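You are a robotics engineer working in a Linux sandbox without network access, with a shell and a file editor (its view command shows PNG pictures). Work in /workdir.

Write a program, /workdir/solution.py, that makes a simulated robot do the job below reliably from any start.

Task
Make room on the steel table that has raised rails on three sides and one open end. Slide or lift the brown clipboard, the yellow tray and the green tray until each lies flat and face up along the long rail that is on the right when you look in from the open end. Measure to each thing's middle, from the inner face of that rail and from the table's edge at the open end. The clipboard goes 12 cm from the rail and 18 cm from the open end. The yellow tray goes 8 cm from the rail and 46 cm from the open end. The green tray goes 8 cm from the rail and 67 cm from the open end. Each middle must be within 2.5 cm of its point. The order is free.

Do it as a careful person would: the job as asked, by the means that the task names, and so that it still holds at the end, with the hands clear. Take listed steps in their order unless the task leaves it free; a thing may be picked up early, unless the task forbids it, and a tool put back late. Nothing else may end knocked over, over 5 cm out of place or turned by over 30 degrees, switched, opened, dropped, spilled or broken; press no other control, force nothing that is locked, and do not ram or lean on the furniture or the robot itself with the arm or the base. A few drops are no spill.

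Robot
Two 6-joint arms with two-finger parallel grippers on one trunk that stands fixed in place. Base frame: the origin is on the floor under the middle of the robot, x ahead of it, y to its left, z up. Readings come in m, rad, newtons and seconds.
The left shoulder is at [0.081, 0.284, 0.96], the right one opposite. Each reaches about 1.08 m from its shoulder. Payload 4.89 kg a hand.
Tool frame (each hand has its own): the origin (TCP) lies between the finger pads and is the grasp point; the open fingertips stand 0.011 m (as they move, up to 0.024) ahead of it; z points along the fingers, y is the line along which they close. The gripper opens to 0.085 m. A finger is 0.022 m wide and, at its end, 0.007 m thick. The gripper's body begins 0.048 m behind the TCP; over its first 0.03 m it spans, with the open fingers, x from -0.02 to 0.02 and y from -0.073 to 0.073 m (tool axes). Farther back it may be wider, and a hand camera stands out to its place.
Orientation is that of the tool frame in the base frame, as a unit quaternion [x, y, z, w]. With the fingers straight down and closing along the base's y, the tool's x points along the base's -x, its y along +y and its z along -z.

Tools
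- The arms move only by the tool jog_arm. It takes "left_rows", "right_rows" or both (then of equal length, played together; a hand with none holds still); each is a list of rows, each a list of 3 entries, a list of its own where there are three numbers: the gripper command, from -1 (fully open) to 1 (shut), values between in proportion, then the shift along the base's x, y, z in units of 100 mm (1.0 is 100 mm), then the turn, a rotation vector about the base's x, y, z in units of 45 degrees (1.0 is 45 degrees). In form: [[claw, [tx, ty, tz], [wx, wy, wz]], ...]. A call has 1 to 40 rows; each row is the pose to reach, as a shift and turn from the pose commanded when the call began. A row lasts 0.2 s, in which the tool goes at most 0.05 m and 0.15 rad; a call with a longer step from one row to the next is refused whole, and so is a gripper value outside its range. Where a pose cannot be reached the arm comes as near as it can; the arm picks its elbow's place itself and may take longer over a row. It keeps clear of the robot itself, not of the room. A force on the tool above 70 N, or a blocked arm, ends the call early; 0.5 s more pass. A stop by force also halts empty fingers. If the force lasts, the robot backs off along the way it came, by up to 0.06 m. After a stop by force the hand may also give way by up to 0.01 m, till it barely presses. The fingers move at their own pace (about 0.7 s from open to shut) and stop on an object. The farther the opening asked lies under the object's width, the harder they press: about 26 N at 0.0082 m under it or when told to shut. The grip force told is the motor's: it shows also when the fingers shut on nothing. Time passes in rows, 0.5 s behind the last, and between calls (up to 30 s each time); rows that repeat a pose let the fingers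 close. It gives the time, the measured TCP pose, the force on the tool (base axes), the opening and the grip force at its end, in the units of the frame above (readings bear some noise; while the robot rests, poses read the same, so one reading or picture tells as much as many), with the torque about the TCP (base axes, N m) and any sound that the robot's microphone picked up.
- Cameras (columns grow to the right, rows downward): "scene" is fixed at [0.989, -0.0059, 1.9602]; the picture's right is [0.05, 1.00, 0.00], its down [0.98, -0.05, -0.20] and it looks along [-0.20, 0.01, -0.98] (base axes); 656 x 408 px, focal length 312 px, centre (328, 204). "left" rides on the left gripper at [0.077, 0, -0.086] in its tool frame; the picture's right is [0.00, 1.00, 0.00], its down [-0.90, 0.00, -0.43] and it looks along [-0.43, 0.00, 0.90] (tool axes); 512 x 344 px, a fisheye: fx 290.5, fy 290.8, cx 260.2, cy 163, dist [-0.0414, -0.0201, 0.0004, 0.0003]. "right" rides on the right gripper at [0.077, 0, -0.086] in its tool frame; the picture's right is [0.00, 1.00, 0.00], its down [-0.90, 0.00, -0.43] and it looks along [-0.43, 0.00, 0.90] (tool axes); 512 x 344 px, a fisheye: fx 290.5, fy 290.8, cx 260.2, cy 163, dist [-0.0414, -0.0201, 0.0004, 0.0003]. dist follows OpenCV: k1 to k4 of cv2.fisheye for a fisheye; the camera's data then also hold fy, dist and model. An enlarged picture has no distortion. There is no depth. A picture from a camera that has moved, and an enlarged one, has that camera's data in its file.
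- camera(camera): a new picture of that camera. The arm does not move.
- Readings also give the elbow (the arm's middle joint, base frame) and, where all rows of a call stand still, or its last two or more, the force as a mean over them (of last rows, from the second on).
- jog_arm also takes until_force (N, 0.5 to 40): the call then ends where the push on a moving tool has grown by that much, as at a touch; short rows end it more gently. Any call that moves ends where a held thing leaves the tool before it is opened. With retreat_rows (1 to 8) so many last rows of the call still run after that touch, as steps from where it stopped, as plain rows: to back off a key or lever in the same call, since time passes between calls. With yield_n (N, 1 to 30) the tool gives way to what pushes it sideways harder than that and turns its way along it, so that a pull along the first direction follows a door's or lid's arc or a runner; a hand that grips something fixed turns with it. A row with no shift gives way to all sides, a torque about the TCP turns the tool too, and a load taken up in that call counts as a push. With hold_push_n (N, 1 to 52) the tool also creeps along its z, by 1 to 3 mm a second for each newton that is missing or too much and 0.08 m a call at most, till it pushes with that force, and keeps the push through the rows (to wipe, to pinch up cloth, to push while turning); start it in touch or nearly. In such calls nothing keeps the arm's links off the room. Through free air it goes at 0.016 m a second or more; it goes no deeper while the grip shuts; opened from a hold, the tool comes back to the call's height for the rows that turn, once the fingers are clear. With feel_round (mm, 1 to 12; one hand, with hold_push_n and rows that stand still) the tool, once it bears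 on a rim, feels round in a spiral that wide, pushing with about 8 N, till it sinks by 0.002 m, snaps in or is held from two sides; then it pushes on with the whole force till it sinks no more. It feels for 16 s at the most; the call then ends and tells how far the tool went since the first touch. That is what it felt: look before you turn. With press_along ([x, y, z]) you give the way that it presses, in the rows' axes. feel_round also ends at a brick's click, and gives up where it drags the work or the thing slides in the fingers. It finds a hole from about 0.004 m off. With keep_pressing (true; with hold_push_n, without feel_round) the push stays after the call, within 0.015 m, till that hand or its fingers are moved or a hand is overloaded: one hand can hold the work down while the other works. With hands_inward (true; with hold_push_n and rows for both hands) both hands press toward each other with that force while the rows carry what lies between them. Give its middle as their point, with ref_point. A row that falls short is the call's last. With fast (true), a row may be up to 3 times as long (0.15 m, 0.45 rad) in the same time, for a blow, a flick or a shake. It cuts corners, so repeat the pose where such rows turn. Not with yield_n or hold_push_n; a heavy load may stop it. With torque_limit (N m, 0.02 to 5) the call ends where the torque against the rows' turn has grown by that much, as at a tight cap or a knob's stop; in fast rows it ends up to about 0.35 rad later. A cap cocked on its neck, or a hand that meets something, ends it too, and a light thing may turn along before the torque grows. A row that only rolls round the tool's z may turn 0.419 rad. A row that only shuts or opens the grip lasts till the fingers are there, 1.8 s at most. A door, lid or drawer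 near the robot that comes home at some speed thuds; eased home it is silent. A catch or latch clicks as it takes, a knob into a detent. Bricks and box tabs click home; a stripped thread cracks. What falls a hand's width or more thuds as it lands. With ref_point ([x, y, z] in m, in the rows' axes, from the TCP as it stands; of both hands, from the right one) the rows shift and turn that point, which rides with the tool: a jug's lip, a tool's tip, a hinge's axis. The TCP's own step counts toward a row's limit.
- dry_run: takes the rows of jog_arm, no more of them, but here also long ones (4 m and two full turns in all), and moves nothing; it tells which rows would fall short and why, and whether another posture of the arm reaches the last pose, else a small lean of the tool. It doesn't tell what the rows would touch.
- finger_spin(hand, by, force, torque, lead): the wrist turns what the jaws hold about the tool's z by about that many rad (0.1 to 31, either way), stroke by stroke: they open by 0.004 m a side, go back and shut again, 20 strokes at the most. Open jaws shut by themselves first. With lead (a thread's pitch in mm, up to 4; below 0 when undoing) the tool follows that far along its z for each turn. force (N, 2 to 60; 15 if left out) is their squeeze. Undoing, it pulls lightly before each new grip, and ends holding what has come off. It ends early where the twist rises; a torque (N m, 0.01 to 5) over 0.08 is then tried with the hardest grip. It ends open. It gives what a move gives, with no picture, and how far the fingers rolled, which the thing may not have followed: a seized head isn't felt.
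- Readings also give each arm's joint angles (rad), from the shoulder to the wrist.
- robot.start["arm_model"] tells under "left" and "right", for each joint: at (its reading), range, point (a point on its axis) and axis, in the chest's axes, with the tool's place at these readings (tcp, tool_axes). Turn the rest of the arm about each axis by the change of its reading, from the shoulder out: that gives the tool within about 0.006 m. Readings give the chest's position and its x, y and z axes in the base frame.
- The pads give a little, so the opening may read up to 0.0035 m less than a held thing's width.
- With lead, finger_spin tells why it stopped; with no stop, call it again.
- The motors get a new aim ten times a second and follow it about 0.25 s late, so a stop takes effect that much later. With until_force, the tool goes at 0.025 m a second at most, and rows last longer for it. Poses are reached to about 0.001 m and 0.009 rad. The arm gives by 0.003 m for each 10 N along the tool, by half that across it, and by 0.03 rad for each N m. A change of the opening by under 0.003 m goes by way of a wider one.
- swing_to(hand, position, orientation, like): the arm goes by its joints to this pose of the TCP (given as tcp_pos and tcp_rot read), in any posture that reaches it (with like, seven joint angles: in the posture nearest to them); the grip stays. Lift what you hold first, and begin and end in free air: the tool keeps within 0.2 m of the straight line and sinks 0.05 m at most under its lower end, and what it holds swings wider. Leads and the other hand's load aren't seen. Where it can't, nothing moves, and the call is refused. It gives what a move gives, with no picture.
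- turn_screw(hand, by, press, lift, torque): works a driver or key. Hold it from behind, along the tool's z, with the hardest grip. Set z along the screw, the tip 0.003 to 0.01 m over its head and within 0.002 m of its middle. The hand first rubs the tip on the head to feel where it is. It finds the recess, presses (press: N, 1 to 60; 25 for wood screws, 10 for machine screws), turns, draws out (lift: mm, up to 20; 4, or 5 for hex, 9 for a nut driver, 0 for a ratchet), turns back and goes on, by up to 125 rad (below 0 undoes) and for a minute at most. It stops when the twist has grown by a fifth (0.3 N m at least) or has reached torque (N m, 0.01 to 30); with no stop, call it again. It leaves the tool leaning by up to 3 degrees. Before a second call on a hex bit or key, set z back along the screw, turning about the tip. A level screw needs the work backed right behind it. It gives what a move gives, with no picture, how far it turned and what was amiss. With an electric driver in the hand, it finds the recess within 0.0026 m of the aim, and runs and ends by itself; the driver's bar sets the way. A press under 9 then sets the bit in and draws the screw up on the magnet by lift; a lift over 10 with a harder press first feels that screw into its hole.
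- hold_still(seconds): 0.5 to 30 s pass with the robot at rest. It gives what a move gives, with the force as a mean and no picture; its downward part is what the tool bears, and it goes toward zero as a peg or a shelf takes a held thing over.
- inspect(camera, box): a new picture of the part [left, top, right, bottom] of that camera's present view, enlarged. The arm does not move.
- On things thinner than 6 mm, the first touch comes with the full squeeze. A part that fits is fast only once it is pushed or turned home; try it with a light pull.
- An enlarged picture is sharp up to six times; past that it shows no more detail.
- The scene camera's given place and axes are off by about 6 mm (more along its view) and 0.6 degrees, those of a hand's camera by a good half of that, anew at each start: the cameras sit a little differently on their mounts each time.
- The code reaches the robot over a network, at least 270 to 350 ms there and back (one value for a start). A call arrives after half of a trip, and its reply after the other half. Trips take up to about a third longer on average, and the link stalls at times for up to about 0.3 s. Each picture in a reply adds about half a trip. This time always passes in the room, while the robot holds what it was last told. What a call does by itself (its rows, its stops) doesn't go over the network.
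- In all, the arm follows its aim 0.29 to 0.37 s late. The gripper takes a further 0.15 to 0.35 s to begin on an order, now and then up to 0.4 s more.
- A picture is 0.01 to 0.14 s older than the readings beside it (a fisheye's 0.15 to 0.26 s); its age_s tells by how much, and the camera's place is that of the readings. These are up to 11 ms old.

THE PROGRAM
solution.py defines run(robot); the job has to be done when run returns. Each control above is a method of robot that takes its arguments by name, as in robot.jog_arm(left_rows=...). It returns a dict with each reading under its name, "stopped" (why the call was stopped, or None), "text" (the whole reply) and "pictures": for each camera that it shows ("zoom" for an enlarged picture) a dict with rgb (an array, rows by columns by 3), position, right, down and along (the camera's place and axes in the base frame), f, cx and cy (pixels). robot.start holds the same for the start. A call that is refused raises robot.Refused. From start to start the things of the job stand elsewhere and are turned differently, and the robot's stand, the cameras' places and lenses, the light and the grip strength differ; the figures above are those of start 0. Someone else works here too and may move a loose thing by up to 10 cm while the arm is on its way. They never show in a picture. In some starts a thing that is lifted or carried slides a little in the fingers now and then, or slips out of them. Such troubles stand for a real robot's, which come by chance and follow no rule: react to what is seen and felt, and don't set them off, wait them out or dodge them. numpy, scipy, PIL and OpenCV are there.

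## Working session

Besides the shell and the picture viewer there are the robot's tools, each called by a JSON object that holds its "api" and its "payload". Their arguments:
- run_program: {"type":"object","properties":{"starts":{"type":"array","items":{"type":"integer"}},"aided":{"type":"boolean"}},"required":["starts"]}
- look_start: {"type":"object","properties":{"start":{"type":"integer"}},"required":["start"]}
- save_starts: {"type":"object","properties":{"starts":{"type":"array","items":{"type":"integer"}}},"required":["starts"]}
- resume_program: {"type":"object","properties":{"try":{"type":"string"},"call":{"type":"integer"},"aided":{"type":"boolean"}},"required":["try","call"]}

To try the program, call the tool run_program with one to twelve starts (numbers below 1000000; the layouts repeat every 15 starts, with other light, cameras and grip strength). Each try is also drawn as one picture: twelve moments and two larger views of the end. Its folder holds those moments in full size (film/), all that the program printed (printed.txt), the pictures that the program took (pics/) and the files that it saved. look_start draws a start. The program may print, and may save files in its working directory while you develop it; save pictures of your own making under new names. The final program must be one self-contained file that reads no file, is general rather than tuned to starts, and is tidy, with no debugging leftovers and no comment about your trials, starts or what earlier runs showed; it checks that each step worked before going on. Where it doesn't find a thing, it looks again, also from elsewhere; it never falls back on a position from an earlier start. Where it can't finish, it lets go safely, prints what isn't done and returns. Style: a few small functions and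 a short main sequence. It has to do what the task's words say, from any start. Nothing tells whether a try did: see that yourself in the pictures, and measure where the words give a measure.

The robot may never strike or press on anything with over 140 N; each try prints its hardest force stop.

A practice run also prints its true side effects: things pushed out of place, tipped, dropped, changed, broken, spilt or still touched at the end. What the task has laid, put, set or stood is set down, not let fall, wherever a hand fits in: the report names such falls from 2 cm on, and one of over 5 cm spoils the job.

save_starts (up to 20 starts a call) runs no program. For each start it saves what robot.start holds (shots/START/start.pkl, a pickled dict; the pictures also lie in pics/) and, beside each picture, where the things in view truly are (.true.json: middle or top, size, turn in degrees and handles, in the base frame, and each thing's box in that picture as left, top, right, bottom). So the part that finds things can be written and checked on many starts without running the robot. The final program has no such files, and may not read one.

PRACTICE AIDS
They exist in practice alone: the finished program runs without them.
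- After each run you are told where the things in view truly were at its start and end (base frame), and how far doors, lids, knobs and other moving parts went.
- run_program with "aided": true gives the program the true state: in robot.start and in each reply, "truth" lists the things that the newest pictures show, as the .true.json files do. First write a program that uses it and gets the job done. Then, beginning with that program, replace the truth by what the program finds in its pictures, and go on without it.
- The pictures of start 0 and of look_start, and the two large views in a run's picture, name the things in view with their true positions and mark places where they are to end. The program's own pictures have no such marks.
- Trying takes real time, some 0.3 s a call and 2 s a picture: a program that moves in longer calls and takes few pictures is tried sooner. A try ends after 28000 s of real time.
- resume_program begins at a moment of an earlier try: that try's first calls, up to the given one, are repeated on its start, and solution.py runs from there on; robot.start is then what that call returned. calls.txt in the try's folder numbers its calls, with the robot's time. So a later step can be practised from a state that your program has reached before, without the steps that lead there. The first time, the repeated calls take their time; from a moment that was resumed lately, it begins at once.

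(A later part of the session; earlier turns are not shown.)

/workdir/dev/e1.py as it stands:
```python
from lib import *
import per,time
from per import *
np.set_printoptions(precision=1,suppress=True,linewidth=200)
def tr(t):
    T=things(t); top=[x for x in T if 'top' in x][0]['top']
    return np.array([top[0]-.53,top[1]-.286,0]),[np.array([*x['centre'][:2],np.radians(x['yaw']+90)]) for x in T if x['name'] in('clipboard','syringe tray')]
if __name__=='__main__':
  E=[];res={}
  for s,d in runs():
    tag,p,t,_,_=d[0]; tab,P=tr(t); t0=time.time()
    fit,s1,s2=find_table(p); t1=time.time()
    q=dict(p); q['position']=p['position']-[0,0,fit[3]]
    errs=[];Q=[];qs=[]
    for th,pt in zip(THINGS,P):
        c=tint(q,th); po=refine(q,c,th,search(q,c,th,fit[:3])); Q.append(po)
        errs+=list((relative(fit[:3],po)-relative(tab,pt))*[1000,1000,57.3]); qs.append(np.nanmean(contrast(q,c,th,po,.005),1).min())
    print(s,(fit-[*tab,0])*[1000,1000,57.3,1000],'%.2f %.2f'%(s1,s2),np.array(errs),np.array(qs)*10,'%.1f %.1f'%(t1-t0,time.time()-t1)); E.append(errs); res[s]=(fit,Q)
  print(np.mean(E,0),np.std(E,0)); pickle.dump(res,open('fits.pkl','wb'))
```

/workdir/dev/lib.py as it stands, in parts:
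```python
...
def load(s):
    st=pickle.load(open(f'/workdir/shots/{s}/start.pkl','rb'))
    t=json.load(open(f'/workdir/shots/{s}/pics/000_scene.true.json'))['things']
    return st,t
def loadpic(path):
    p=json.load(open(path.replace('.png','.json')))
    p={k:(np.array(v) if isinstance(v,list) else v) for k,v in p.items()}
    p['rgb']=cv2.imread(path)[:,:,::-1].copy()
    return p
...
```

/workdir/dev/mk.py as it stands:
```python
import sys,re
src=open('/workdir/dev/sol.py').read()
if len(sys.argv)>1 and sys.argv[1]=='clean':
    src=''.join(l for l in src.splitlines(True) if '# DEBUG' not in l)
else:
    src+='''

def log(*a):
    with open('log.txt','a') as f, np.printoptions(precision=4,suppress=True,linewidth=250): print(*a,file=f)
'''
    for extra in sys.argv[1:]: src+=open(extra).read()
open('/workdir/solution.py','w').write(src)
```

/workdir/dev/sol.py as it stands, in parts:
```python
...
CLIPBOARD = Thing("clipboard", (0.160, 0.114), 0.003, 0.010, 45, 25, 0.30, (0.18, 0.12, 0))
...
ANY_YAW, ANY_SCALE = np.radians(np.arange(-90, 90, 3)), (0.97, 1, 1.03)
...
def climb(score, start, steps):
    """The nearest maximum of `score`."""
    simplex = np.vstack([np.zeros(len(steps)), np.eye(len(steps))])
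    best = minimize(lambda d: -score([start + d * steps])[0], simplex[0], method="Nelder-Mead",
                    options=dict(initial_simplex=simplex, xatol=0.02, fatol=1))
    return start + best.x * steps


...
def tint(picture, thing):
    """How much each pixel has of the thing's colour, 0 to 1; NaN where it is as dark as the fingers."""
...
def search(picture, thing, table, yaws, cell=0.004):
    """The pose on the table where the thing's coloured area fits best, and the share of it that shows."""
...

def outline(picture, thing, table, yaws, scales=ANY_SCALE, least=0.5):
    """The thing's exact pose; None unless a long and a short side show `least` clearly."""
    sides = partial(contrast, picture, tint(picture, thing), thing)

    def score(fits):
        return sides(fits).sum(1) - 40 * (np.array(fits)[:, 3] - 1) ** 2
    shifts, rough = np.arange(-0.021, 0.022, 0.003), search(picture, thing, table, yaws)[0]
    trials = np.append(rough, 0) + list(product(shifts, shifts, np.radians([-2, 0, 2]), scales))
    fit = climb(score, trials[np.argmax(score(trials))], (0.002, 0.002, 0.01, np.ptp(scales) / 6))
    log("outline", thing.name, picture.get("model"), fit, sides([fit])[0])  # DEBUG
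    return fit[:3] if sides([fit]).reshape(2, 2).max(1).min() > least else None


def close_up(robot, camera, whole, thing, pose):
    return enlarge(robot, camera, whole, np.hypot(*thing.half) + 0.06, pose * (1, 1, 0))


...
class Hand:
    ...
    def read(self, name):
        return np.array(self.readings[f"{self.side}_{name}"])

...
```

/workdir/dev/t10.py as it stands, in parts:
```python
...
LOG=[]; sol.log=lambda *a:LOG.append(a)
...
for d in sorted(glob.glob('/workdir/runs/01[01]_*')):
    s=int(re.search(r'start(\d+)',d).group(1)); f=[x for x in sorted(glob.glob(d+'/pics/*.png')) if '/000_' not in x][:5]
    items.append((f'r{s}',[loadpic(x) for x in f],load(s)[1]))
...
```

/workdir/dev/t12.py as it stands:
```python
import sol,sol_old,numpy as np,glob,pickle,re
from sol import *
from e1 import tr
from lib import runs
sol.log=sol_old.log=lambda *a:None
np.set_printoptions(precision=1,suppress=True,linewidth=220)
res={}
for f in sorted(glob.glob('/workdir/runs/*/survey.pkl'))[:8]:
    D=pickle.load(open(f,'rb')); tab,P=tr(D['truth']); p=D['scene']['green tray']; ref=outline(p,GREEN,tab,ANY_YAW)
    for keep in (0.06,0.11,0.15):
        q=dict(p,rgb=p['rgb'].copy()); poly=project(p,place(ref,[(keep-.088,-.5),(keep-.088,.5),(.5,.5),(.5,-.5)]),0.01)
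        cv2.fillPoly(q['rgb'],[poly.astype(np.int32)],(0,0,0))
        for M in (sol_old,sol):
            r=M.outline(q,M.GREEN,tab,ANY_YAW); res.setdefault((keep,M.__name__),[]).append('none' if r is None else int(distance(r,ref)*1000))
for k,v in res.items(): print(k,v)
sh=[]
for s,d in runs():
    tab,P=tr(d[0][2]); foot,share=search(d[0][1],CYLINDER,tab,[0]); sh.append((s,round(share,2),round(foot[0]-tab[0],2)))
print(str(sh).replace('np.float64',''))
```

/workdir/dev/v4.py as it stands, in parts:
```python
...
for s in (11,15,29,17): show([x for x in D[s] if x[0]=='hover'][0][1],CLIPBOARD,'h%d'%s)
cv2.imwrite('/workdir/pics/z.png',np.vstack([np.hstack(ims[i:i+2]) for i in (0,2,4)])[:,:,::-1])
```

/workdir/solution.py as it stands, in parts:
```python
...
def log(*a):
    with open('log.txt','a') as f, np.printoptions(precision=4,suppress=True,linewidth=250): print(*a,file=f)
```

```bash
cd /workdir/dev; python3 - <<'E'
import re
s=open('sol.py').read()
old=s[s.index('def outline('):s.index('def close_up(')]
new='''def outline(picture, thing, table, yaws, scales=ANY_SCALE, least=0.5):
    """The thing's exact pose; None unless a long and a short side show clearly, and a third if the yaw is open."""
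    sides = partial(contrast, picture, tint(picture, thing), thing)

    def score(fits):
        return sides(fits).sum(1) - 40 * (np.array(fits)[:, 3] - 1) ** 2
    shifts, rough = np.arange(-0.021, 0.022, 0.003), search(picture, thing, table, yaws)[0]
    trials = np.append(rough, 0) + list(product(shifts, shifts, np.radians([-2, 0, 2]), scales))
    fit = climb(score, trials[np.argmax(score(trials))], (0.002, 0.002, 0.01, np.ptp(scales) / 6))
    log("outline", thing.name, picture.get("model"), fit, sides([fit])[0])  # DEBUG
    clear = sides([fit]).reshape(2, 2) > least
    return fit[:3] if clear.any(1).all() and (clear.sum() > 2 or len(yaws) == 1) else None


'''
open('sol.py','w').write(s.replace(old,new))
E
cat >> t10.py <<'E'
E
sed -i 's/return name,E.T.ravel(),np.round(\[l for l in LOG if l\[0\]==.rails.\]\[0\]\[2\],2)/return name,E.T.ravel(),np.round([l for l in LOG if l[0]=="rails"][0][2],2),np.array([np.sort(l[4])[1] for l in LOG if l[0]=="outline"])*10/' t10.py
cat >> t10.py <<'E'
for k in 'l','srz':
    print(k,'third side',np.sort(np.array([r[3] for r in R if r[0][0] in k and len(r)>2]),0)[:5].T)
E
time python3 t12.py; time python3 t10.py
```

```text
(0.06, 'sol_old') ['none', 'none', 'none', 'none', 'none', 'none', 'none', 'none']
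(0.06, 'sol') ['none', 'none', 'none', 'none', 'none', 'none', 'none', 'none']
(0.11, 'sol_old') ['none', 'none', 23, 'none', 22, 23, 'none', 23]
(0.11, 'sol') ['none', 1, 0, 'none', 'none', 0, 'none', 1]
(0.15, 'sol_old') [0, 0, 0, 23, 1, 0, 0, 1]
(0.15, 'sol') [0, 0, 0, 'none', 1, 0, 0, 1]
[(1, 0.05, (-0.03)), (2, 0.32, (0.96)), (3, 0.56, (0.98)), (4, 0.44, (0.99)), (5, 0.45, (0.99)), (6, 0.41, (0.98)), (7, 0.18, (1.0)), (8, 0.59, (1.0)), (9, 0.61, (0.99)), (10, 0.61, (1.0)), (11, 0.4, (1.01)), (12, 0.52, (0.99)), (13, 0.36, (1.05)), (14, 0.4, (1.03)), (15, 0.57, (0.99)), (17, 0.21, (0.97)), (19, 0.62, (1.01)), (20, 0.58, (0.98)), (21, 0.46, (0.97)), (24, 0.38, (1.02)), (25, 0.35, (1.0)), (27, 0.53, (0.99)), (28, 0.05, (0.44)), (29, 0.45, (1.05))]
left104 [-2.3 -4.2 -5.5 -1.4  0.1 -1.2  0.2  0.2  0.1] 0.66 [9.5 9.5 8.6] [-35.  -4.   0.] [8.9 7.3 8.6]
left33 [-1.5 -3.8 -6.4  1.1  0.8  0.3 -0.2 -0.2 -0.1] 0.68 [9.1 9.2 8.9] [-91. -84.   0.] [6.8 8.6 8.5]
left34 [-2.6 -4.6 -6.4 -2.6  0.  -0.7  0.3  0.5  0.3] 0.69 [9.  9.2 9.1] [-36.   0.] [8.8 8.3]
left37 [-2.8 -4.  -5.4 -1.4  0.2 -0.8  0.1  0.1  0.2] 0.64 [8.9 9.5 8.7] [-42. -34.   0.] [6.5 9.1 8.8]
left7 [-1.6 -3.8 -7.6 -1.3  0.3 -0.6  0.   0.4  0. ] 0.72 [9.8 9.3 9.1] [-41. -33.   0.] [8.1 9.1 8.9]
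r5 the clipboard does not show
scene104 [ 1.3  3.5  5.2  2.9  1.7  2.5 -0.2 -0.2 -0.1] 0.72 [9.  9.3 9.9] [-21.  -7.   0.] [9.1 8.3 5.1]
scene32 [-3.6 -4.5 -5.1 -0.6  0.1  1.4  0.2  0.1  0.1] 0.81 [9.3 9.7 9.8] [-60.  -3.   0.] [9.  8.3 7. ]
z6 [-2.8 -5.9 -6.9 -1.9 -0.2 -0.4  0.3  0.3  0.1] 0.77 [8.6 5.9 5.9] [-103.  -61.    0.] [9.2 9.1 8.4]
z104 [ 1.3  3.4  5.1  3.1  0.8  1.7 -0.1  0.  -0. ] 0.72 [9.3 7.3 7. ] [-20.  -6.   0.] [9.2 8.4 5.9]
z124 [-0.9 -4.9 -5.7 -1.5 -1.3 -3.  -0.  -0.2  0.4] 0.74 [9.8 5.8 5.3] [-16.  -6.   0.] [8.9 8.6 6. ]
z147 [ 0.1  4.3  5.5  4.   2.   4.  -0.   0.2  0.1] 0.7 [9.5 7.9 6.6] [-101.  -65.    0.] [9.1 9.1 6.7]
z158 [-0.9 -5.6 -5.8 -0.9 -1.1 -1.6 -0.2 -0.1  0.1] 0.79 [9.8 6.1 5.7] [-97. -66.   0.] [9.  9.2 8.6]
l 12 [-1.5 -3.2 -4.2 -1.5  0.1 -1.   0.   0.1 -0. ] [1.  1.1 2.3 1.  0.5 0.5 0.1 0.2 0.2] min score 0.63
srz 37 [-0.5 -0.8 -1.  -0.6 -0.3 -0.3  0.   0.   0.1] [1.6 2.6 3.  2.  1.4 1.8 0.1 0.1 0.1] min score 0.68
l third side [[7.1 7.9 8.5 8.9 9. ]
 [9.2 9.2 9.3 9.3 9.4]
 [8.4 8.4 8.6 8.6 8.7]]
srz third side [[6.  7.4 8.6 8.6 8.7]
 [5.8 5.8 5.9 6.  6.1]
 [5.3 5.4 5.5 5.7 5.9]]
real	1m0.285s
user	0m46.116s
sys	0m3.972s

real	4m41.595s
user	6m8.327s
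sys	0m28.035s
```

```bash
cd /workdir/dev; cat > t14.py <<'E'
import sol,numpy as np,glob
from sol import *
from e1 import tr
from lib import loadpic,load
sol.log=print
np.set_printoptions(precision=3,suppress=True,linewidth=220)
d='/workdir/runs/011_start5'
f=[x for x in sorted(glob.glob(d+'/pics/*.png')) if '/000_' not in x][:5]
print(f)
tab,P=tr(load(5)[1]); print(tab,P)
p=loadpic(f[1]); print(outline(p,CLIPBOARD,tab,ANY_YAW))
t=np.nan_to_num(tint(p,CLIPBOARD),nan=0.5)
from PIL import Image
Image.fromarray(np.hstack([p['rgb'],np.repeat((t*255).astype(np.uint8)[...,None],3,2)])).save('/workdir/pics/z.png')
E
python3 t14.py; grep -h outline ../runs/011_start5/log.txt | head
```

```text
['/workdir/runs/011_start5/pics/004_scene.png', '/workdir/runs/011_start5/pics/005_zoom.png', '/workdir/runs/011_start5/pics/006_zoom.png', '/workdir/runs/011_start5/pics/007_zoom.png', '/workdir/runs/011_start5/pics/009_zoom.png']
[ 0.3   -0.131  0.   ] [array([0.47 , 0.324, 0.   ]), array([0.754, 0.091, 0.   ]), array([0.901, 0.283, 0.   ])]
outline clipboard None [0.478 0.321 0.002 0.98 ] [0.916 0.358 0.251 0.918]
None
outline clipboard None [0.478  0.3213 0.0023 0.9796] [0.9167 0.3577 0.2502 0.918 ]
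outline yellow tray None [0.7593 0.0916 0.0014 0.9771] [0.9627 0.9612 0.9694 0.9677]
outline green tray None [0.904  0.2816 0.0008 0.9813] [0.9729 0.9495 0.9452 0.943 ]
outline clipboard fisheye [0.4695 0.3245 0.0021 0.9863] [0.4657 0.     0.7801 0.7897]
outline clipboard None [0.472  0.3255 0.0032 1.0182] [ 0.9195 -0.0004  0.      0.9272]
outline clipboard None [0.4977 0.001  0.01   0.9775] [0.9108 0.3477 0.9032 0.9125]
outline yellow tray None [0.7593 0.0916 0.0023 0.9769] [0.9628 0.96   0.9653 0.9709]
outline green tray None [0.9039 0.2816 0.0012 0.981 ] [0.9657 0.952  0.942  0.9417]
outline clipboard fisheye [0.4895 0.0001 0.0045 0.9857] [0.5367 0.     0.752  0.771 ]
outline clipboard None [0.4979 0.001  0.0101 0.9776] [0.907  0.1569 0.8603 0.6689]
```

View /workdir/pics/z.png

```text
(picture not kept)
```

```bash
cd /workdir/dev; python3 - <<'E'
s=open('sol.py').read()
old='''    clear = sides([fit]).reshape(2, 2) > least
    return fit[:3] if clear.any(1).all() and (clear.sum() > 2 or len(yaws) == 1) else None
'''
new='''    faint, clear = np.sort(sides([fit]).reshape(2, 2)).T
    return fit[:3] if clear.min() > least and (len(yaws) == 1 or faint.max() > least / 3) else None
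'''
assert old in s
open('sol.py','w').write(s.replace(old,new))
E
python3 t14.py | tail -2; python3 t12.py | head -6
```

```text
outline clipboard None [0.478 0.321 0.002 0.98 ] [0.916 0.358 0.251 0.918]
[0.478 0.321 0.002]
(0.06, 'sol_old') ['none', 'none', 'none', 'none', 'none', 'none', 'none', 'none']
(0.06, 'sol') ['none', 'none', 'none', 'none', 'none', 'none', 'none', 'none']
(0.11, 'sol_old') ['none', 'none', 23, 'none', 22, 23, 'none', 23]
(0.11, 'sol') ['none', 1, 0, 'none', 'none', 0, 'none', 1]
(0.15, 'sol_old') [0, 0, 0, 23, 1, 0, 0, 1]
(0.15, 'sol') [0, 0, 0, 'none', 1, 0, 0, 1]
```

```bash
cd /workdir/dev; cat t13.py; cat e1.py | head -40; cat chk.py
```

```text
"""Kinematic Monte Carlo of the planner."""
import sol,sys,numpy as np
from sol import *
from lib import load
from e1 import tr
from multiprocessing import Pool
sol.log=lambda *a:None
np.set_printoptions(precision=3,suppress=True,linewidth=200)
L=[tr(load(s)[1]) for s in range(15)]
CYL={0:(.985,.39),1:(1.0,.44),2:(.968,.476),3:(.992,.44),4:(1.0,.44),5:(.985,.436),6:(.98,.484),7:(.995,.428),8:(.996,.52),9:(1.0,.44),10:(.996,.46),11:(1.008,.44),12:(.984,.396),13:(1.052,.476),14:(1.02,.476)}
def free(th,p,poses,cyl,tab):
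    return clearance(th.half,p,RAILS+[(o.half,q) for o,q in poses.items() if o is not th]+[((.035,.035),(*cyl,0))])>0.001 and p[0]>0.06 and p[0]+tab[0]-th.half[0]>0.16
def one(seed):
    g=np.random.default_rng(seed); s=seed%15; tab,P=L[s]; cyl=CYL[s]
    poses={th:compose(inverse(tab),p) for th,p in zip(THINGS,P)}; victim=THINGS[g.choice([0,1,2,2])]
    if sys.argv[1]=='wild':
        poses={}; victim=None
        for th in THINGS:
            while True:
                p=np.array([g.uniform(.12,.8 if th is not CLIPBOARD else .6),g.uniform(0,.57),g.uniform(-1.57,1.57)])
                if free(th,p,poses,cyl,tab): break
            poses[th]=p
    seen=tab+np.append(g.normal(0,.012,2),0); first=dict(poses); hist=[]; worst=0
    for i in range(12):
        todo=[th for th in THINGS if not in_place(th,poses[th])]
        if not todo: return seed,True,len(hist),worst,hist
        v=View('scene',None,seen,1,{t:p+g.normal(0,.001,3) for t,p in poses.items()},[((.05,.05),(*cyl,0))])
        try: m=plan(v,todo,[])
        except Trouble as e: return seed,False,len(hist),worst,hist,list(poses.values())
        if m.thing is victim:
            victim=None
            for _ in range(100):
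                a=g.uniform(0,6.283); r=g.uniform(.06,.1); p=poses[m.thing]+(r*np.cos(a),r*np.sin(a),g.normal(0,.02))
                if free(m.thing,p,poses,cyl,tab): poses[m.thing]=p; break
            continue
        worst=max(worst,stretch(m.side,compose(tab,compose(m.route,m.grip)),m.lean).max())
        hist.append((m.thing.name[0],m.side[0],round(np.degrees(m.lean)),len(m.route))); poses[m.thing]=m.route[-1]
    return seed,False,12,worst,hist,list(poses.values())
with Pool(2) as p: R=p.map(one,range(int(sys.argv[2])))
print('ok',sum(r[1] for r in R),'of',len(R),'moves',np.bincount([r[2] for r in R]),'lean',np.unique([h[2] for r in R for h in r[4]],return_counts=True),'right',sum(h[1]=='r' for r in R for h in r[4]))
for r in R:
    if not r[1] or r[3]>0.805: print(*r)
from lib import *
import per,time
from per import *
np.set_printoptions(precision=1,suppress=True,linewidth=200)
def tr(t):
    T=things(t); top=[x for x in T if 'top' in x][0]['top']
    return np.array([top[0]-.53,top[1]-.286,0]),[np.array([*x['centre'][:2],np.radians(x['yaw']+90)]) for x in T if x['name'] in('clipboard','syringe tray')]
if __name__=='__main__':
  E=[];res={}
  for s,d in runs():
    tag,p,t,_,_=d[0]; tab,P=tr(t); t0=time.time()
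    fit,s1,s2=find_table(p); t1=time.time()
    q=dict(p); q['position']=p['position']-[0,0,fit[3]]
    errs=[];Q=[];qs=[]
    for th,pt in zip(THINGS,P):
        c=tint(q,th); po=refine(q,c,th,search(q,c,th,fit[:3])); Q.append(po)
        errs+=list((relative(fit[:3],po)-relative(tab,pt))*[1000,1000,57.3]); qs.append(np.nanmean(contrast(q,c,th,po,.005),1).min())
    print(s,(fit-[*tab,0])*[1000,1000,57.3,1000],'%.2f %.2f'%(s1,s2),np.array(errs),np.array(qs)*10,'%.1f %.1f'%(t1-t0,time.time()-t1)); E.append(errs); res[s]=(fit,Q)
  print(np.mean(E,0),np.std(E,0)); pickle.dump(res,open('fits.pkl','wb'))
"""Summarise runs: python3 chk.py PREFIX"""
import sys,glob,re,numpy as np
for d in sorted(glob.glob(f'/workdir/runs/{sys.argv[1]}_*'),key=lambda d:int(re.search(r'start(\d+)',d).group(1))):
    try: L=open(d+'/log.txt').read().splitlines()
    except FileNotFoundError: print(d,'no log'); continue
    print('==',d.split('/')[-1])
    for l in L:
        if any(l.startswith(k) for k in sys.argv[2:]): print('  ',re.sub(r'\s+',' ',l)[:200])
```

```bash
cd /workdir/dev; python3 mk.py; ls ../runs/011_start5 ../runs/014_start3; cat ../runs/011_start5/printed.txt; head -30 ../runs/011_start5/calls.txt
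```

```text
../runs/011_start5:
calls.txt
film
film.png
log.txt
pics
printed.txt
solution.py

../runs/014_start3:
calls.txt
film
film.png
log.txt
pics
printed.txt
solution.py
All three lie in place.
1 3.6 s jog_arm
2 7.6 s jog_arm
3 8.0 s camera
4 11.5 s inspect
5 12.7 s inspect
6 14.0 s inspect
7 15.1 s inspect
8 21.7 s jog_arm
9 22.1 s camera
10 24.3 s jog_arm
11 32.6 s jog_arm
12 33.0 s inspect
13 42.6 s jog_arm
14 44.3 s jog_arm
15 50.1 s jog_arm
16 56.3 s jog_arm
17 57.9 s jog_arm
18 58.2 s camera
19 61.8 s inspect
20 63.2 s inspect
21 64.5 s inspect
22 65.6 s inspect
23 74.3 s jog_arm
24 74.7 s camera
25 76.9 s jog_arm
26 85.3 s jog_arm
27 85.6 s inspect
28 95.1 s jog_arm
29 96.9 s jog_arm
30 102.7 s jog_arm
```

{"api": "run_program", "payload": {"starts": [210,211,212,213,214,215,216,217,218,219,220,221]}}

```text
start 210: the program ran to its end; ended at 226 s after 73 calls; force stops 0; side effects: none; picture: runs/015_start210/film.png
truly, at the start (base frame, m): clipboard middle [0.51, 0.246, 0.789], turned -90.0 degrees; collecting table top [0.83, 0.155, 0.78], turned -90.0 degrees; syringe tray middle [0.771, 0.078, 0.79], turned -90.0 degrees; syringe tray middle [1.066, 0.207, 0.79], turned -90.0 degrees
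truly, at the end (base frame, m): clipboard middle [0.485, -0.007, 0.789], turned -90.0 degrees; collecting table top [0.83, 0.155, 0.78], turned -90.0 degrees; syringe tray middle [0.766, -0.049, 0.79], turned -90.0 degrees; syringe tray middle [0.969, -0.051, 0.79], turned -91.0 degrees
Looking with the scene camera: the clipboard does not show.
Looking with the scene camera: the clipboard does not show.
Looking with the scene camera: the clipboard does not show.
Looking with the scene camera: the clipboard does not show.
All three lie in place.

start 211: the program ran to its end; ended at 177 s after 56 calls; force stops 0; side effects: none; picture: runs/015_start211/film.png
truly, at the start (base frame, m): clipboard middle [0.597, 0.279, 0.789], turned -90.0 degrees; collecting table top [0.83, 0.155, 0.78], turned -90.0 degrees; syringe tray middle [0.796, 0.023, 0.79], turned -90.0 degrees; syringe tray middle [1.025, 0.189, 0.79], turned -90.0 degrees
truly, at the end (base frame, m): clipboard middle [0.484, -0.006, 0.789], turned -90.0 degrees; collecting table top [0.83, 0.155, 0.78], turned -90.0 degrees; syringe tray middle [0.762, -0.047, 0.79], turned -90.0 degrees; syringe tray middle [0.974, -0.05, 0.79], turned -90.0 degrees
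All three lie in place.

start 212: the program ran to its end; ended at 295 s after 94 calls; force stops 0; side effects: none; picture: runs/015_start212/film.png
truly, at the start (base frame, m): clipboard middle [0.382, 0.168, 0.789], turned -90.0 degrees; collecting table top [0.78, 0.105, 0.78], turned -90.0 degrees; syringe tray middle [0.72, 0.089, 0.79], turned -90.0 degrees; syringe tray middle [0.91, 0.306, 0.79], turned -90.0 degrees
truly, at the end (base frame, m): clipboard middle [0.435, -0.055, 0.789], turned -90.0 degrees; collecting table top [0.78, 0.105, 0.78], turned -90.0 degrees; syringe tray middle [0.716, -0.098, 0.79], turned -90.0 degrees; syringe tray middle [0.916, -0.098, 0.79], turned -89.0 degrees
Looking with the scene camera: the clipboard does not show.
Looking with the scene camera: the clipboard does not show.
Looking with the scene camera: the clipboard does not show.
Looking with the scene camera: the clipboard does not show.
Looking with the scene camera: the clipboard does not show.
All three lie in place.

start 213: the program ran to its end; ended at 187 s after 56 calls; force stops 0; side effects: none; picture: runs/015_start213/film.png
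truly, at the start (base frame, m): clipboard middle [0.452, 0.144, 0.789], turned -90.0 degrees; collecting table top [0.78, 0.055, 0.78], turned -90.0 degrees; syringe tray middle [0.782, -0.021, 0.79], turned -90.0 degrees; syringe tray middle [1.042, 0.042, 0.79], turned -90.0 degrees
truly, at the end (base frame, m): clipboard middle [0.432, -0.101, 0.789], turned -90.0 degrees; collecting table top [0.78, 0.055, 0.78], turned -90.0 degrees; syringe tray middle [0.715, -0.149, 0.79], turned -90.0 degrees; syringe tray middle [0.921, -0.146, 0.79], turned -90.0 degrees
All three lie in place.

start 214: the program ran to its end; ended at 221 s after 68 calls; force stops 0; side effects: none; picture: runs/015_start214/film.png
truly, at the start (base frame, m): clipboard middle [0.341, 0.048, 0.789], turned -90.0 degrees; collecting table top [0.73, 0.055, 0.78], turned -90.0 degrees; syringe tray middle [0.689, 0.012, 0.79], turned -90.0 degrees; syringe tray middle [0.777, 0.179, 0.79], turned -90.0 degrees
truly, at the end (base frame, m): clipboard middle [0.379, -0.107, 0.789], turned -90.0 degrees; collecting table top [0.73, 0.055, 0.78], turned -90.0 degrees; syringe tray middle [0.654, -0.149, 0.79], turned -90.0 degrees; syringe tray middle [0.859, -0.15, 0.79], turned -90.0 degrees
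Looking again: the clipboard has been moved.
All three lie in place.

start 215: the program ran to its end; ended at 183 s after 56 calls; force stops 0; side effects: none; picture: runs/015_start215/film.png
truly, at the start (base frame, m): clipboard middle [0.47, 0.324, 0.789], turned -90.0 degrees; collecting table top [0.83, 0.155, 0.78], turned -90.0 degrees; syringe tray middle [0.754, 0.091, 0.79], turned -90.0 degrees; syringe tray middle [0.901, 0.283, 0.79], turned -90.0 degrees
truly, at the end (base frame, m): clipboard middle [0.482, -0.005, 0.789], turned -90.0 degrees; collecting table top [0.83, 0.155, 0.78], turned -90.0 degrees; syringe tray middle [0.762, -0.048, 0.79], turned -90.0 degrees; syringe tray middle [0.975, -0.045, 0.79], turned -89.0 degrees
All three lie in place.

start 216: the program ran to its end; ended at 220 s after 68 calls; force stops 0; side effects: none; picture: runs/015_start216/film.png
truly, at the start (base frame, m): clipboard middle [0.43, 0.225, 0.789], turned -90.0 degrees; collecting table top [0.78, 0.055, 0.78], turned -90.0 degrees; syringe tray middle [0.742, -0.002, 0.79], turned -90.0 degrees; syringe tray middle [1.005, 0.172, 0.79], turned -90.0 degrees
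truly, at the end (base frame, m): clipboard middle [0.432, -0.106, 0.789], turned -90.0 degrees; collecting table top [0.78, 0.055, 0.78], turned -90.0 degrees; syringe tray middle [0.712, -0.146, 0.79], turned -90.0 degrees; syringe tray middle [0.919, -0.147, 0.79], turned -91.0 degrees
Looking with the scene camera: the clipboard does not show.
Looking with the scene camera: the clipboard does not show.
Looking with the scene camera: the clipboard does not show.
All three lie in place.

start 217: the program ran to its end; ended at 259 s after 80 calls; force stops 0; side effects: none; picture: runs/015_start217/film.png
truly, at the start (base frame, m): clipboard middle [0.418, 0.167, 0.789], turned -90.0 degrees; collecting table top [0.73, 0.155, 0.78], turned -90.0 degrees; syringe tray middle [0.68, 0.037, 0.79], turned -90.0 degrees; syringe tray middle [0.957, 0.16, 0.79], turned -90.0 degrees
truly, at the end (base frame, m): clipboard middle [0.38, -0.005, 0.789], turned -89.0 degrees; collecting table top [0.73, 0.155, 0.78], turned -90.0 degrees; syringe tray middle [0.66, -0.046, 0.79], turned -90.0 degrees; syringe tray middle [0.868, -0.047, 0.79], turned -90.0 degrees
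Looking again: the clipboard is not where it was.
Looking again: the green tray has been moved.
All three lie in place.

start 218: the program ran to its end; ended at 286 s after 86 calls; force stops 0; side effects: none; picture: runs/015_start218/film.png
truly, at the start (base frame, m): clipboard middle [0.391, 0.159, 0.789], turned -90.0 degrees; collecting table top [0.78, 0.105, 0.78], turned -90.0 degrees; syringe tray middle [0.72, -0.022, 0.79], turned -90.0 degrees; syringe tray middle [0.948, 0.231, 0.79], turned -90.0 degrees
truly, at the end (base frame, m): clipboard middle [0.429, -0.061, 0.789], turned -90.0 degrees; collecting table top [0.78, 0.105, 0.78], turned -90.0 degrees; syringe tray middle [0.703, -0.101, 0.79], turned -90.0 degrees; syringe tray middle [0.909, -0.102, 0.79], turned -90.0 degrees
Looking again: the clipboard has been moved.
All three lie in place.

start 219: the program ran to its end; ended at 227 s after 69 calls; force stops 0; side effects: none; picture: runs/015_start219/film.png
truly, at the start (base frame, m): clipboard middle [0.394, 0.162, 0.789], turned -90.0 degrees; collecting table top [0.73, 0.105, 0.78], turned -90.0 degrees; syringe tray middle [0.665, 0.031, 0.79], turned -90.0 degrees; syringe tray middle [1.0, 0.075, 0.79], turned -90.0 degrees
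truly, at the end (base frame, m): clipboard middle [0.385, -0.053, 0.789], turned -90.0 degrees; collecting table top [0.73, 0.105, 0.78], turned -90.0 degrees; syringe tray middle [0.666, -0.099, 0.79], turned -90.0 degrees; syringe tray middle [0.876, -0.097, 0.79], turned -90.0 degrees
Looking again: the clipboard has been moved.
All three lie in place.

start 220: the program ran to its end; ended at 184 s after 56 calls; force stops 0; side effects: none; picture: runs/015_start220/film.png
truly, at the start (base frame, m): clipboard middle [0.363, 0.198, 0.789], turned -90.0 degrees; collecting table top [0.73, 0.105, 0.78], turned -90.0 degrees; syringe tray middle [0.681, 0.005, 0.79], turned -90.0 degrees; syringe tray middle [0.883, 0.198, 0.79], turned -90.0 degrees
truly, at the end (base frame, m): clipboard middle [0.384, -0.058, 0.789], turned -90.0 degrees; collecting table top [0.73, 0.105, 0.78], turned -90.0 degrees; syringe tray middle [0.666, -0.099, 0.79], turned -90.0 degrees; syringe tray middle [0.874, -0.099, 0.79], turned -90.0 degrees
All three lie in place.

start 221: the program ran to its end; ended at 217 s after 69 calls; force stops 0; side effects: none; picture: runs/015_start221/film.png
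truly, at the start (base frame, m): clipboard middle [0.589, 0.244, 0.789], turned -90.0 degrees; collecting table top [0.78, 0.105, 0.78], turned -90.0 degrees; syringe tray middle [0.744, 0.013, 0.79], turned -90.0 degrees; syringe tray middle [0.981, 0.077, 0.79], turned -90.0 degrees
truly, at the end (base frame, m): clipboard middle [0.428, -0.06, 0.789], turned -90.0 degrees; collecting table top [0.78, 0.105, 0.78], turned -90.0 degrees; syringe tray middle [0.709, -0.098, 0.79], turned -90.0 degrees; syringe tray middle [0.917, -0.099, 0.79], turned -90.0 degrees
Looking again: the clipboard has been moved.
All three lie in place.
```

```bash
cd /workdir/dev; for s in 210 212 216 217; do echo == $s; grep -E "^outline clipboard|^move|^drift" ../runs/015_start$s/log.txt | sed 's/  */ /g' | cut -c1-170; done
```

```text
== 210
outline clipboard None [ 0.5186 0.2535 -0.0019 0.9978] [0.9693 0.5765 0.9723 0.9557]
move clipboard left (np.float64(0.0), np.float64(0.0), np.float64(0.0)) 0.0 38 [0.2056 0.377 0.0018] [0.18 0.275 0. ] [0.18 0.123 0. ]
outline clipboard fisheye [ 0.5112 0.2438 -0.0028 1.0189] [0.5144 0. 0.784 0.7781]
outline clipboard None [ 0.5172 0.2533 -0.0015 1.0077] [0.9683 0.0382 0.8695 0.8693]
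drift [-0.0014 -0.0002 0.0004]
outline clipboard None [ 0.4938 0.0011 -0.0013 0.992 ] [0.3907 0.5022 0.9693 0.0327]
move yellow tray left (np.float64(-0.06), np.float64(0.06899999999999999), np.float64(0.0)) 0.0 38 [0.4651 0.21 0.0008] [0.455 0.175 0.0008] [0.46 0.083 0. ]
drift [-0.0011 -0.0046 -0.0001]
outline clipboard None [ 0.4939 0.0012 -0.002 0.9942] [0.3884 0.4916 0.9683 0.033 ]
outline clipboard None [ 0.494 0.0012 -0.0004 0.9929] [0.3595 0.498 0.967 0.0326]
outline clipboard None [ 0.489 -0.0112 -0.0019 1.0133] [0.8615 0.988 0.9775 0.0279]
move green tray left (np.float64(-0.06), np.float64(0.06899999999999999), np.float64(0.0)) 0.5235987755982988 38 [0.7645 0.3381 0.0007] [0.755 0.325 0. ] [0.67 0.083 0. ]
drift None
outline clipboard None [0.4941 0.0012 0.0062 0.9892] [0.4281 0.4933 0.8984 0.0664]
outline clipboard None [ 0.4934 0.0013 -0.0029 0.992 ] [0.409 0.4927 0.9778 0.0608]
outline clipboard None [ 0.4888 -0.0108 -0.0009 1.0124] [0.8812 0.9771 0.9756 0. ]
== 212
outline clipboard None [0.3902 0.1609 0.0001 0.9971] [0.9399 0.4474 0.9595 0.9224]
move clipboard left (np.float64(0.0), np.float64(0.0), np.float64(0.0)) 0.0 38 [ 0.129 0.3478 -0.0006] [0.1545 0.2354 0. ] [0.18 0.123 0. ]
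outline clipboard fisheye [ 0.3864 0.1665 -0.0004 0.997 ] [0.4091 0. 0.8172 0.7958]
outline clipboard None [0.3884 0.1603 0.0039 1.0106] [0.972 0.0299 0.8713 0.6471]
drift [-0.0017 -0.0006 0.0038]
outline clipboard None [ 0.4427 -0.0629 0.0042 0.9969] [0.5387 0.482 0.9587 0.2224]
move yellow tray left (np.float64(-0.06), np.float64(0.06899999999999999), np.float64(0.0)) 0.0 38 [ 0.4648 0.2695 -0.0004] [0.455 0.225 0. ] [0.46 0.083 0. ]
drift [-0.0009 -0.0022 0.0004]
outline clipboard None [ 0.4431 -0.0629 0.003 0.9981] [0.4877 0.4815 0.9661 0.1899]
outline clipboard None [ 0.4427 -0.0628 0.0051 0.997 ] [0.5396 0.4713 0.962 0.1592]
move green tray left (np.float64(-0.06), np.float64(-0.06899999999999999), np.float64(0.0)) 0.5235987755982988 31 [ 0.6553 0.4862 -0.0003] [0.6626 0.2846 0. ] [0.6671 0.1
drift [ 0.0016 0.0013 -0.0005]
outline clipboard None [ 0.443 -0.0628 0.0033 0.9984] [0.4876 0.4762 0.9668 0.2221]
outline clipboard None [ 0.4429 -0.0629 0.0035 0.9979] [0.4553 0.4765 0.9659 0.2226]
outline clipboard None [ 0.4424 -0.0569 0.0005 1.0012] [0.6886 0.8899 0.891 0.5872]
move green tray left (np.float64(-0.06), np.float64(0.06899999999999999), np.float64(0.0)) 0.2617993877991494 38 [ 0.6758 0.1566 -0.0085] [0.68 0.15 0. ] [0.67 0.083 0. ]
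drift None
outline clipboard None [ 0.443 -0.0629 0.0037 0.9986] [0.4557 0.4829 0.9649 0.3172]
outline clipboard None [ 0.443 -0.063 0.0026 0.9985] [0.4246 0.4827 0.9642 0.3166]
outline clipboard None [ 0.4426 -0.0574 -0.0004 1.0022] [0.6914 0.8524 0.9181 0.4637]
== 216
outline clipboard None [0.4153 0.2099 0.0067 0.9991] [0.9477 0.5079 0.1173 0.9374]
move clipboard left (np.float64(0.0), np.float64(0.0), np.float64(0.0)) 0.0 38 [ 0.1794 0.4546 -0.0016] [0.18 0.275 0. ] [0.18 0.123 0. ]
outline clipboard fisheye [ 0.4291 0.2237 -0.0015 0.9862] [0.4319 0. 0.802 0.7495]
outline clipboard None [0.4149 0.2104 0.0083 1.0038] [0.942 0.2851 0.0355 0.9402]
drift [-0.0004 0.0005 0.0016]
outline clipboard None [ 0.4185 -0.1219 -0.0019 1.0016] [0.5354 0.4662 0.9402 0.0279]
move yellow tray left (np.float64(-0.06), np.float64(0.06899999999999999), np.float64(0.0)) 0.0 38 [0.4915 0.2275 0.0003] [0.48 0.2 0. ] [0.46 0.083 0. ]
drift [-0. 0.0008 0.0056]
outline clipboard None [ 0.4185 -0.1218 -0.0021 1.0013] [0.4723 0.4655 0.9396 0.056 ]
outline clipboard None [ 0.4181 -0.1222 0.0021 1.0046] [0.4995 0.437 0.9316 0.0414]
outline clipboard None [ 0.4317 -0.1075 -0.0105 0.997 ] [0.4671 0.9558 0.9648 0. ]
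move green tray left (np.float64(-0.06), np.float64(0.06899999999999999), np.float64(0.0)) 0.5235987755982988 38 [0.7536 0.4027 0.0032] [0.73 0.325 0. ] [0.67 0.083 0. ]
drift None
outline clipboard None [ 0.4185 -0.1218 -0.0025 1.0012] [0.4724 0.4713 0.9384 0.0574]
outline clipboard None [ 0.4186 -0.1216 -0.0014 1.0009] [0.5029 0.4657 0.9361 0.0583]
== 217
outline clipboard None [0.4044 0.1788 0.0046 1.0057] [0.9188 0.5057 0.8827 0.9028]
move clipboard left (np.float64(0.0), np.float64(0.0), np.float64(0.0)) 0.0 38 [0.2179 0.2963 0.004 ] [0.18 0.225 0. ] [0.18 0.123 0. ]
outline clipboard fisheye [ 0.4251 0.3938 -0.0021 1.0064] [-0.0006 0. 0. 0.942 ]
outline clipboard None [0.4043 0.1788 0.0041 1.0057] [0.9185 0.511 0.8825 0.9038]
move clipboard right (np.float64(0.0), np.float64(0.0), np.float64(0.0)) 0.0 38 [0.2178 0.2963 0.0036] [0.18 0.225 0. ] [0.18 0.123 0. ]
outline clipboard fisheye [0.4117 0.1691 0.0008 1.0085] [0.4141 0. 0.8926 0.7989]
outline clipboard None [0.4035 0.1782 0.0078 1.0125] [0.9275 0.0168 0.459 0.323 ]
drift None
outline clipboard None [0.3675 0.0054 0.0149 1.0025] [0.9129 0.3879 0.8595 0.9163]
move yellow tray left (np.float64(-0.06), np.float64(0.06899999999999999), np.float64(0.0)) 0.0 38 [0.4818 0.166 0.0044] [0.48 0.15 0. ] [0.46 0.083 0. ]
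drift [-0.0004 -0.0009 0.0132]
outline clipboard None [0.3676 0.0053 0.0146 1.0023] [0.8993 0.3806 0.8732 0.9091]
move green tray left (np.float64(-0.06), np.float64(0.06899999999999999), np.float64(0.0)) 0.0 38 [0.7582 0.2897 0.0039] [0.755 0.275 0. ] [0.67 0.083 0. ]
drift [-0.0732 -0.0013 0.006 ]
outline clipboard None [0.3676 0.0053 0.0148 1.0022] [0.9024 0.3708 0.8681 0.9119]
move green tray left (np.float64(-0.06), np.float64(0.06899999999999999), np.float64(0.0)) 0.2617993877991494 38 [0.6854 0.2877 0.0053] [0.68 0.275 0. ] [0.67 0.083 0. ]
drift [ 0.0002 0. -0.0041]
outline clipboard None [0.3676 0.0053 0.0141 1.0021] [0.8999 0.3745 0.8754 0.91 ]
```

```bash
cd /workdir/dev; ls ../runs/015_start21{0,2,6,7}/pics | head -150 | tr '\n' ' '; cat mont.py
```

```text
../runs/015_start210/pics: 000_left.json 000_left.png 000_right.json 000_right.png 000_scene.json 000_scene.png 004_scene.json 004_scene.png 005_zoom.json 005_zoom.png 006_zoom.json 006_zoom.png 008_zoom.json 008_zoom.png 009_zoom.json 009_zoom.png 012_left.json 012_left.png 016_zoom.json 016_zoom.png 025_scene.json 025_scene.png 026_zoom.json 026_zoom.png 027_zoom.json 027_zoom.png 028_zoom.json 028_zoom.png 030_zoom.json 030_zoom.png 033_left.json 033_left.png 039_zoom.json 039_zoom.png 048_scene.json 048_scene.png 049_zoom.json 049_zoom.png 053_scene.json 053_scene.png 054_zoom.json 054_zoom.png 060_left.json 060_left.png 061_zoom.json 061_zoom.png 062_zoom.json 062_zoom.png 063_zoom.json 063_zoom.png 065_zoom.json 065_zoom.png 068_left.json 068_left.png 081_scene.json 081_scene.png 082_zoom.json 082_zoom.png 085_scene.json 085_scene.png 086_zoom.json 086_zoom.png 091_left.json 091_left.png 092_zoom.json 092_zoom.png 093_zoom.json 093_zoom.png 094_zoom.json 094_zoom.png 095_zoom.json 095_zoom.png  ../runs/015_start212/pics: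 000_left.json 000_left.png 000_right.json 000_right.png 000_scene.json 000_scene.png 004_scene.json 004_scene.png 005_zoom.json 005_zoom.png 006_zoom.json 006_zoom.png 008_zoom.json 008_zoom.png 009_zoom.json 009_zoom.png 012_left.json 012_left.png 016_zoom.json 016_zoom.png 025_scene.json 025_scene.png 026_zoom.json 026_zoom.png 027_zoom.json 027_zoom.png 029_zoom.json 029_zoom.png 030_zoom.json 030_zoom.png 033_left.json 033_left.png 039_zoom.json 039_zoom.png 048_scene.json 048_scene.png 049_zoom.json 049_zoom.png 053_scene.json 053_scene.png 054_zoom.json 054_zoom.png 055_zoom.json 055_zoom.png 056_zoom.json 056_zoom.png 057_zoom.json 057_zoom.png 060_left.json 060_left.png 066_zoom.json 066_zoom.png 074_scene.json 074_scene.png 075_zoom.json 075_zoom.png 078_scene.json 078_scene.png 079_zoom.json 079_zoom.png 084_left.json 084_left.png 085_zoom.json 085_zoom.png 086_zoom.json 086_zoom.png 087_zoom.json 087_zoom.png 088_zoom.json 088_zoom.png 091_left.json 091_left.png 104_scene.json 104_scene.png 105_zoom.json import sys,cv2,numpy as np
fs=sys.argv[2:]; n=int(sys.argv[1])
ims=[cv2.imread(f) for f in fs]
h=max(m.shape[0] for m in ims); w=max(m.shape[1] for m in ims)
W=np.zeros((h*((len(ims)+n-1)//n),w*n,3),np.uint8)
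for i,m in enumerate(ims): W[i//n*h:i//n*h+m.shape[0], i%n*w:i%n*w+m.shape[1]]=m
cv2.imwrite('/workdir/pics/z.png',W)
```

```bash
cd /workdir/dev; cat > t15.py <<'E'
import sol,sys,numpy as np,glob
from sol import *
from lib import loadpic
from PIL import Image
rows=[]
for f in sys.argv[1:]:
    p=loadpic('/workdir/runs/'+f); t=np.nan_to_num(tint(p,CLIPBOARD),nan=0.3)
    im=np.hstack([p['rgb'],np.repeat((t*255).astype(np.uint8)[...,None],3,2)]); W=np.zeros((408,1312,3),np.uint8); W[:im.shape[0],:im.shape[1]]=im[:408,:1312]; rows.append(W)
Image.fromarray(np.vstack(rows)).save('/workdir/pics/z.png')
E
ls ../runs/015_start217/pics/*left.png ../runs/015_start216/pics/*.png | tr '\n' ' ' | sed 's#../runs/##g'; python3 t15.py 015_start210/pics/049_zoom.png 015_start212/pics/049_zoom.png 015_start217/pics/012_left.png
```

```text
015_start216/pics/000_left.png 015_start216/pics/000_right.png 015_start216/pics/000_scene.png 015_start216/pics/004_scene.png 015_start216/pics/005_zoom.png 015_start216/pics/006_zoom.png 015_start216/pics/008_zoom.png 015_start216/pics/009_zoom.png 015_start216/pics/012_left.png 015_start216/pics/016_zoom.png 015_start216/pics/025_scene.png 015_start216/pics/026_zoom.png 015_start216/pics/027_zoom.png 015_start216/pics/028_zoom.png 015_start216/pics/030_zoom.png 015_start216/pics/033_left.png 015_start216/pics/039_zoom.png 015_start216/pics/048_scene.png 015_start216/pics/049_zoom.png 015_start216/pics/053_scene.png 015_start216/pics/054_zoom.png 015_start216/pics/060_left.png 015_start216/pics/061_zoom.png 015_start216/pics/062_zoom.png 015_start216/pics/063_zoom.png 015_start216/pics/065_zoom.png 015_start216/pics/068_left.png 015_start216/pics/081_scene.png 015_start216/pics/082_zoom.png 015_start216/pics/085_scene.png 015_start216/pics/086_zoom.png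 015_start216/pics/087_zoom.png 015_start216/pics/088_zoom.png 015_start216/pics/089_zoom.png 015_start217/pics/000_left.png 015_start217/pics/012_left.png 015_start217/pics/044_left.png 015_start217/pics/066_left.png 015_start217/pics/086_left.png 
```

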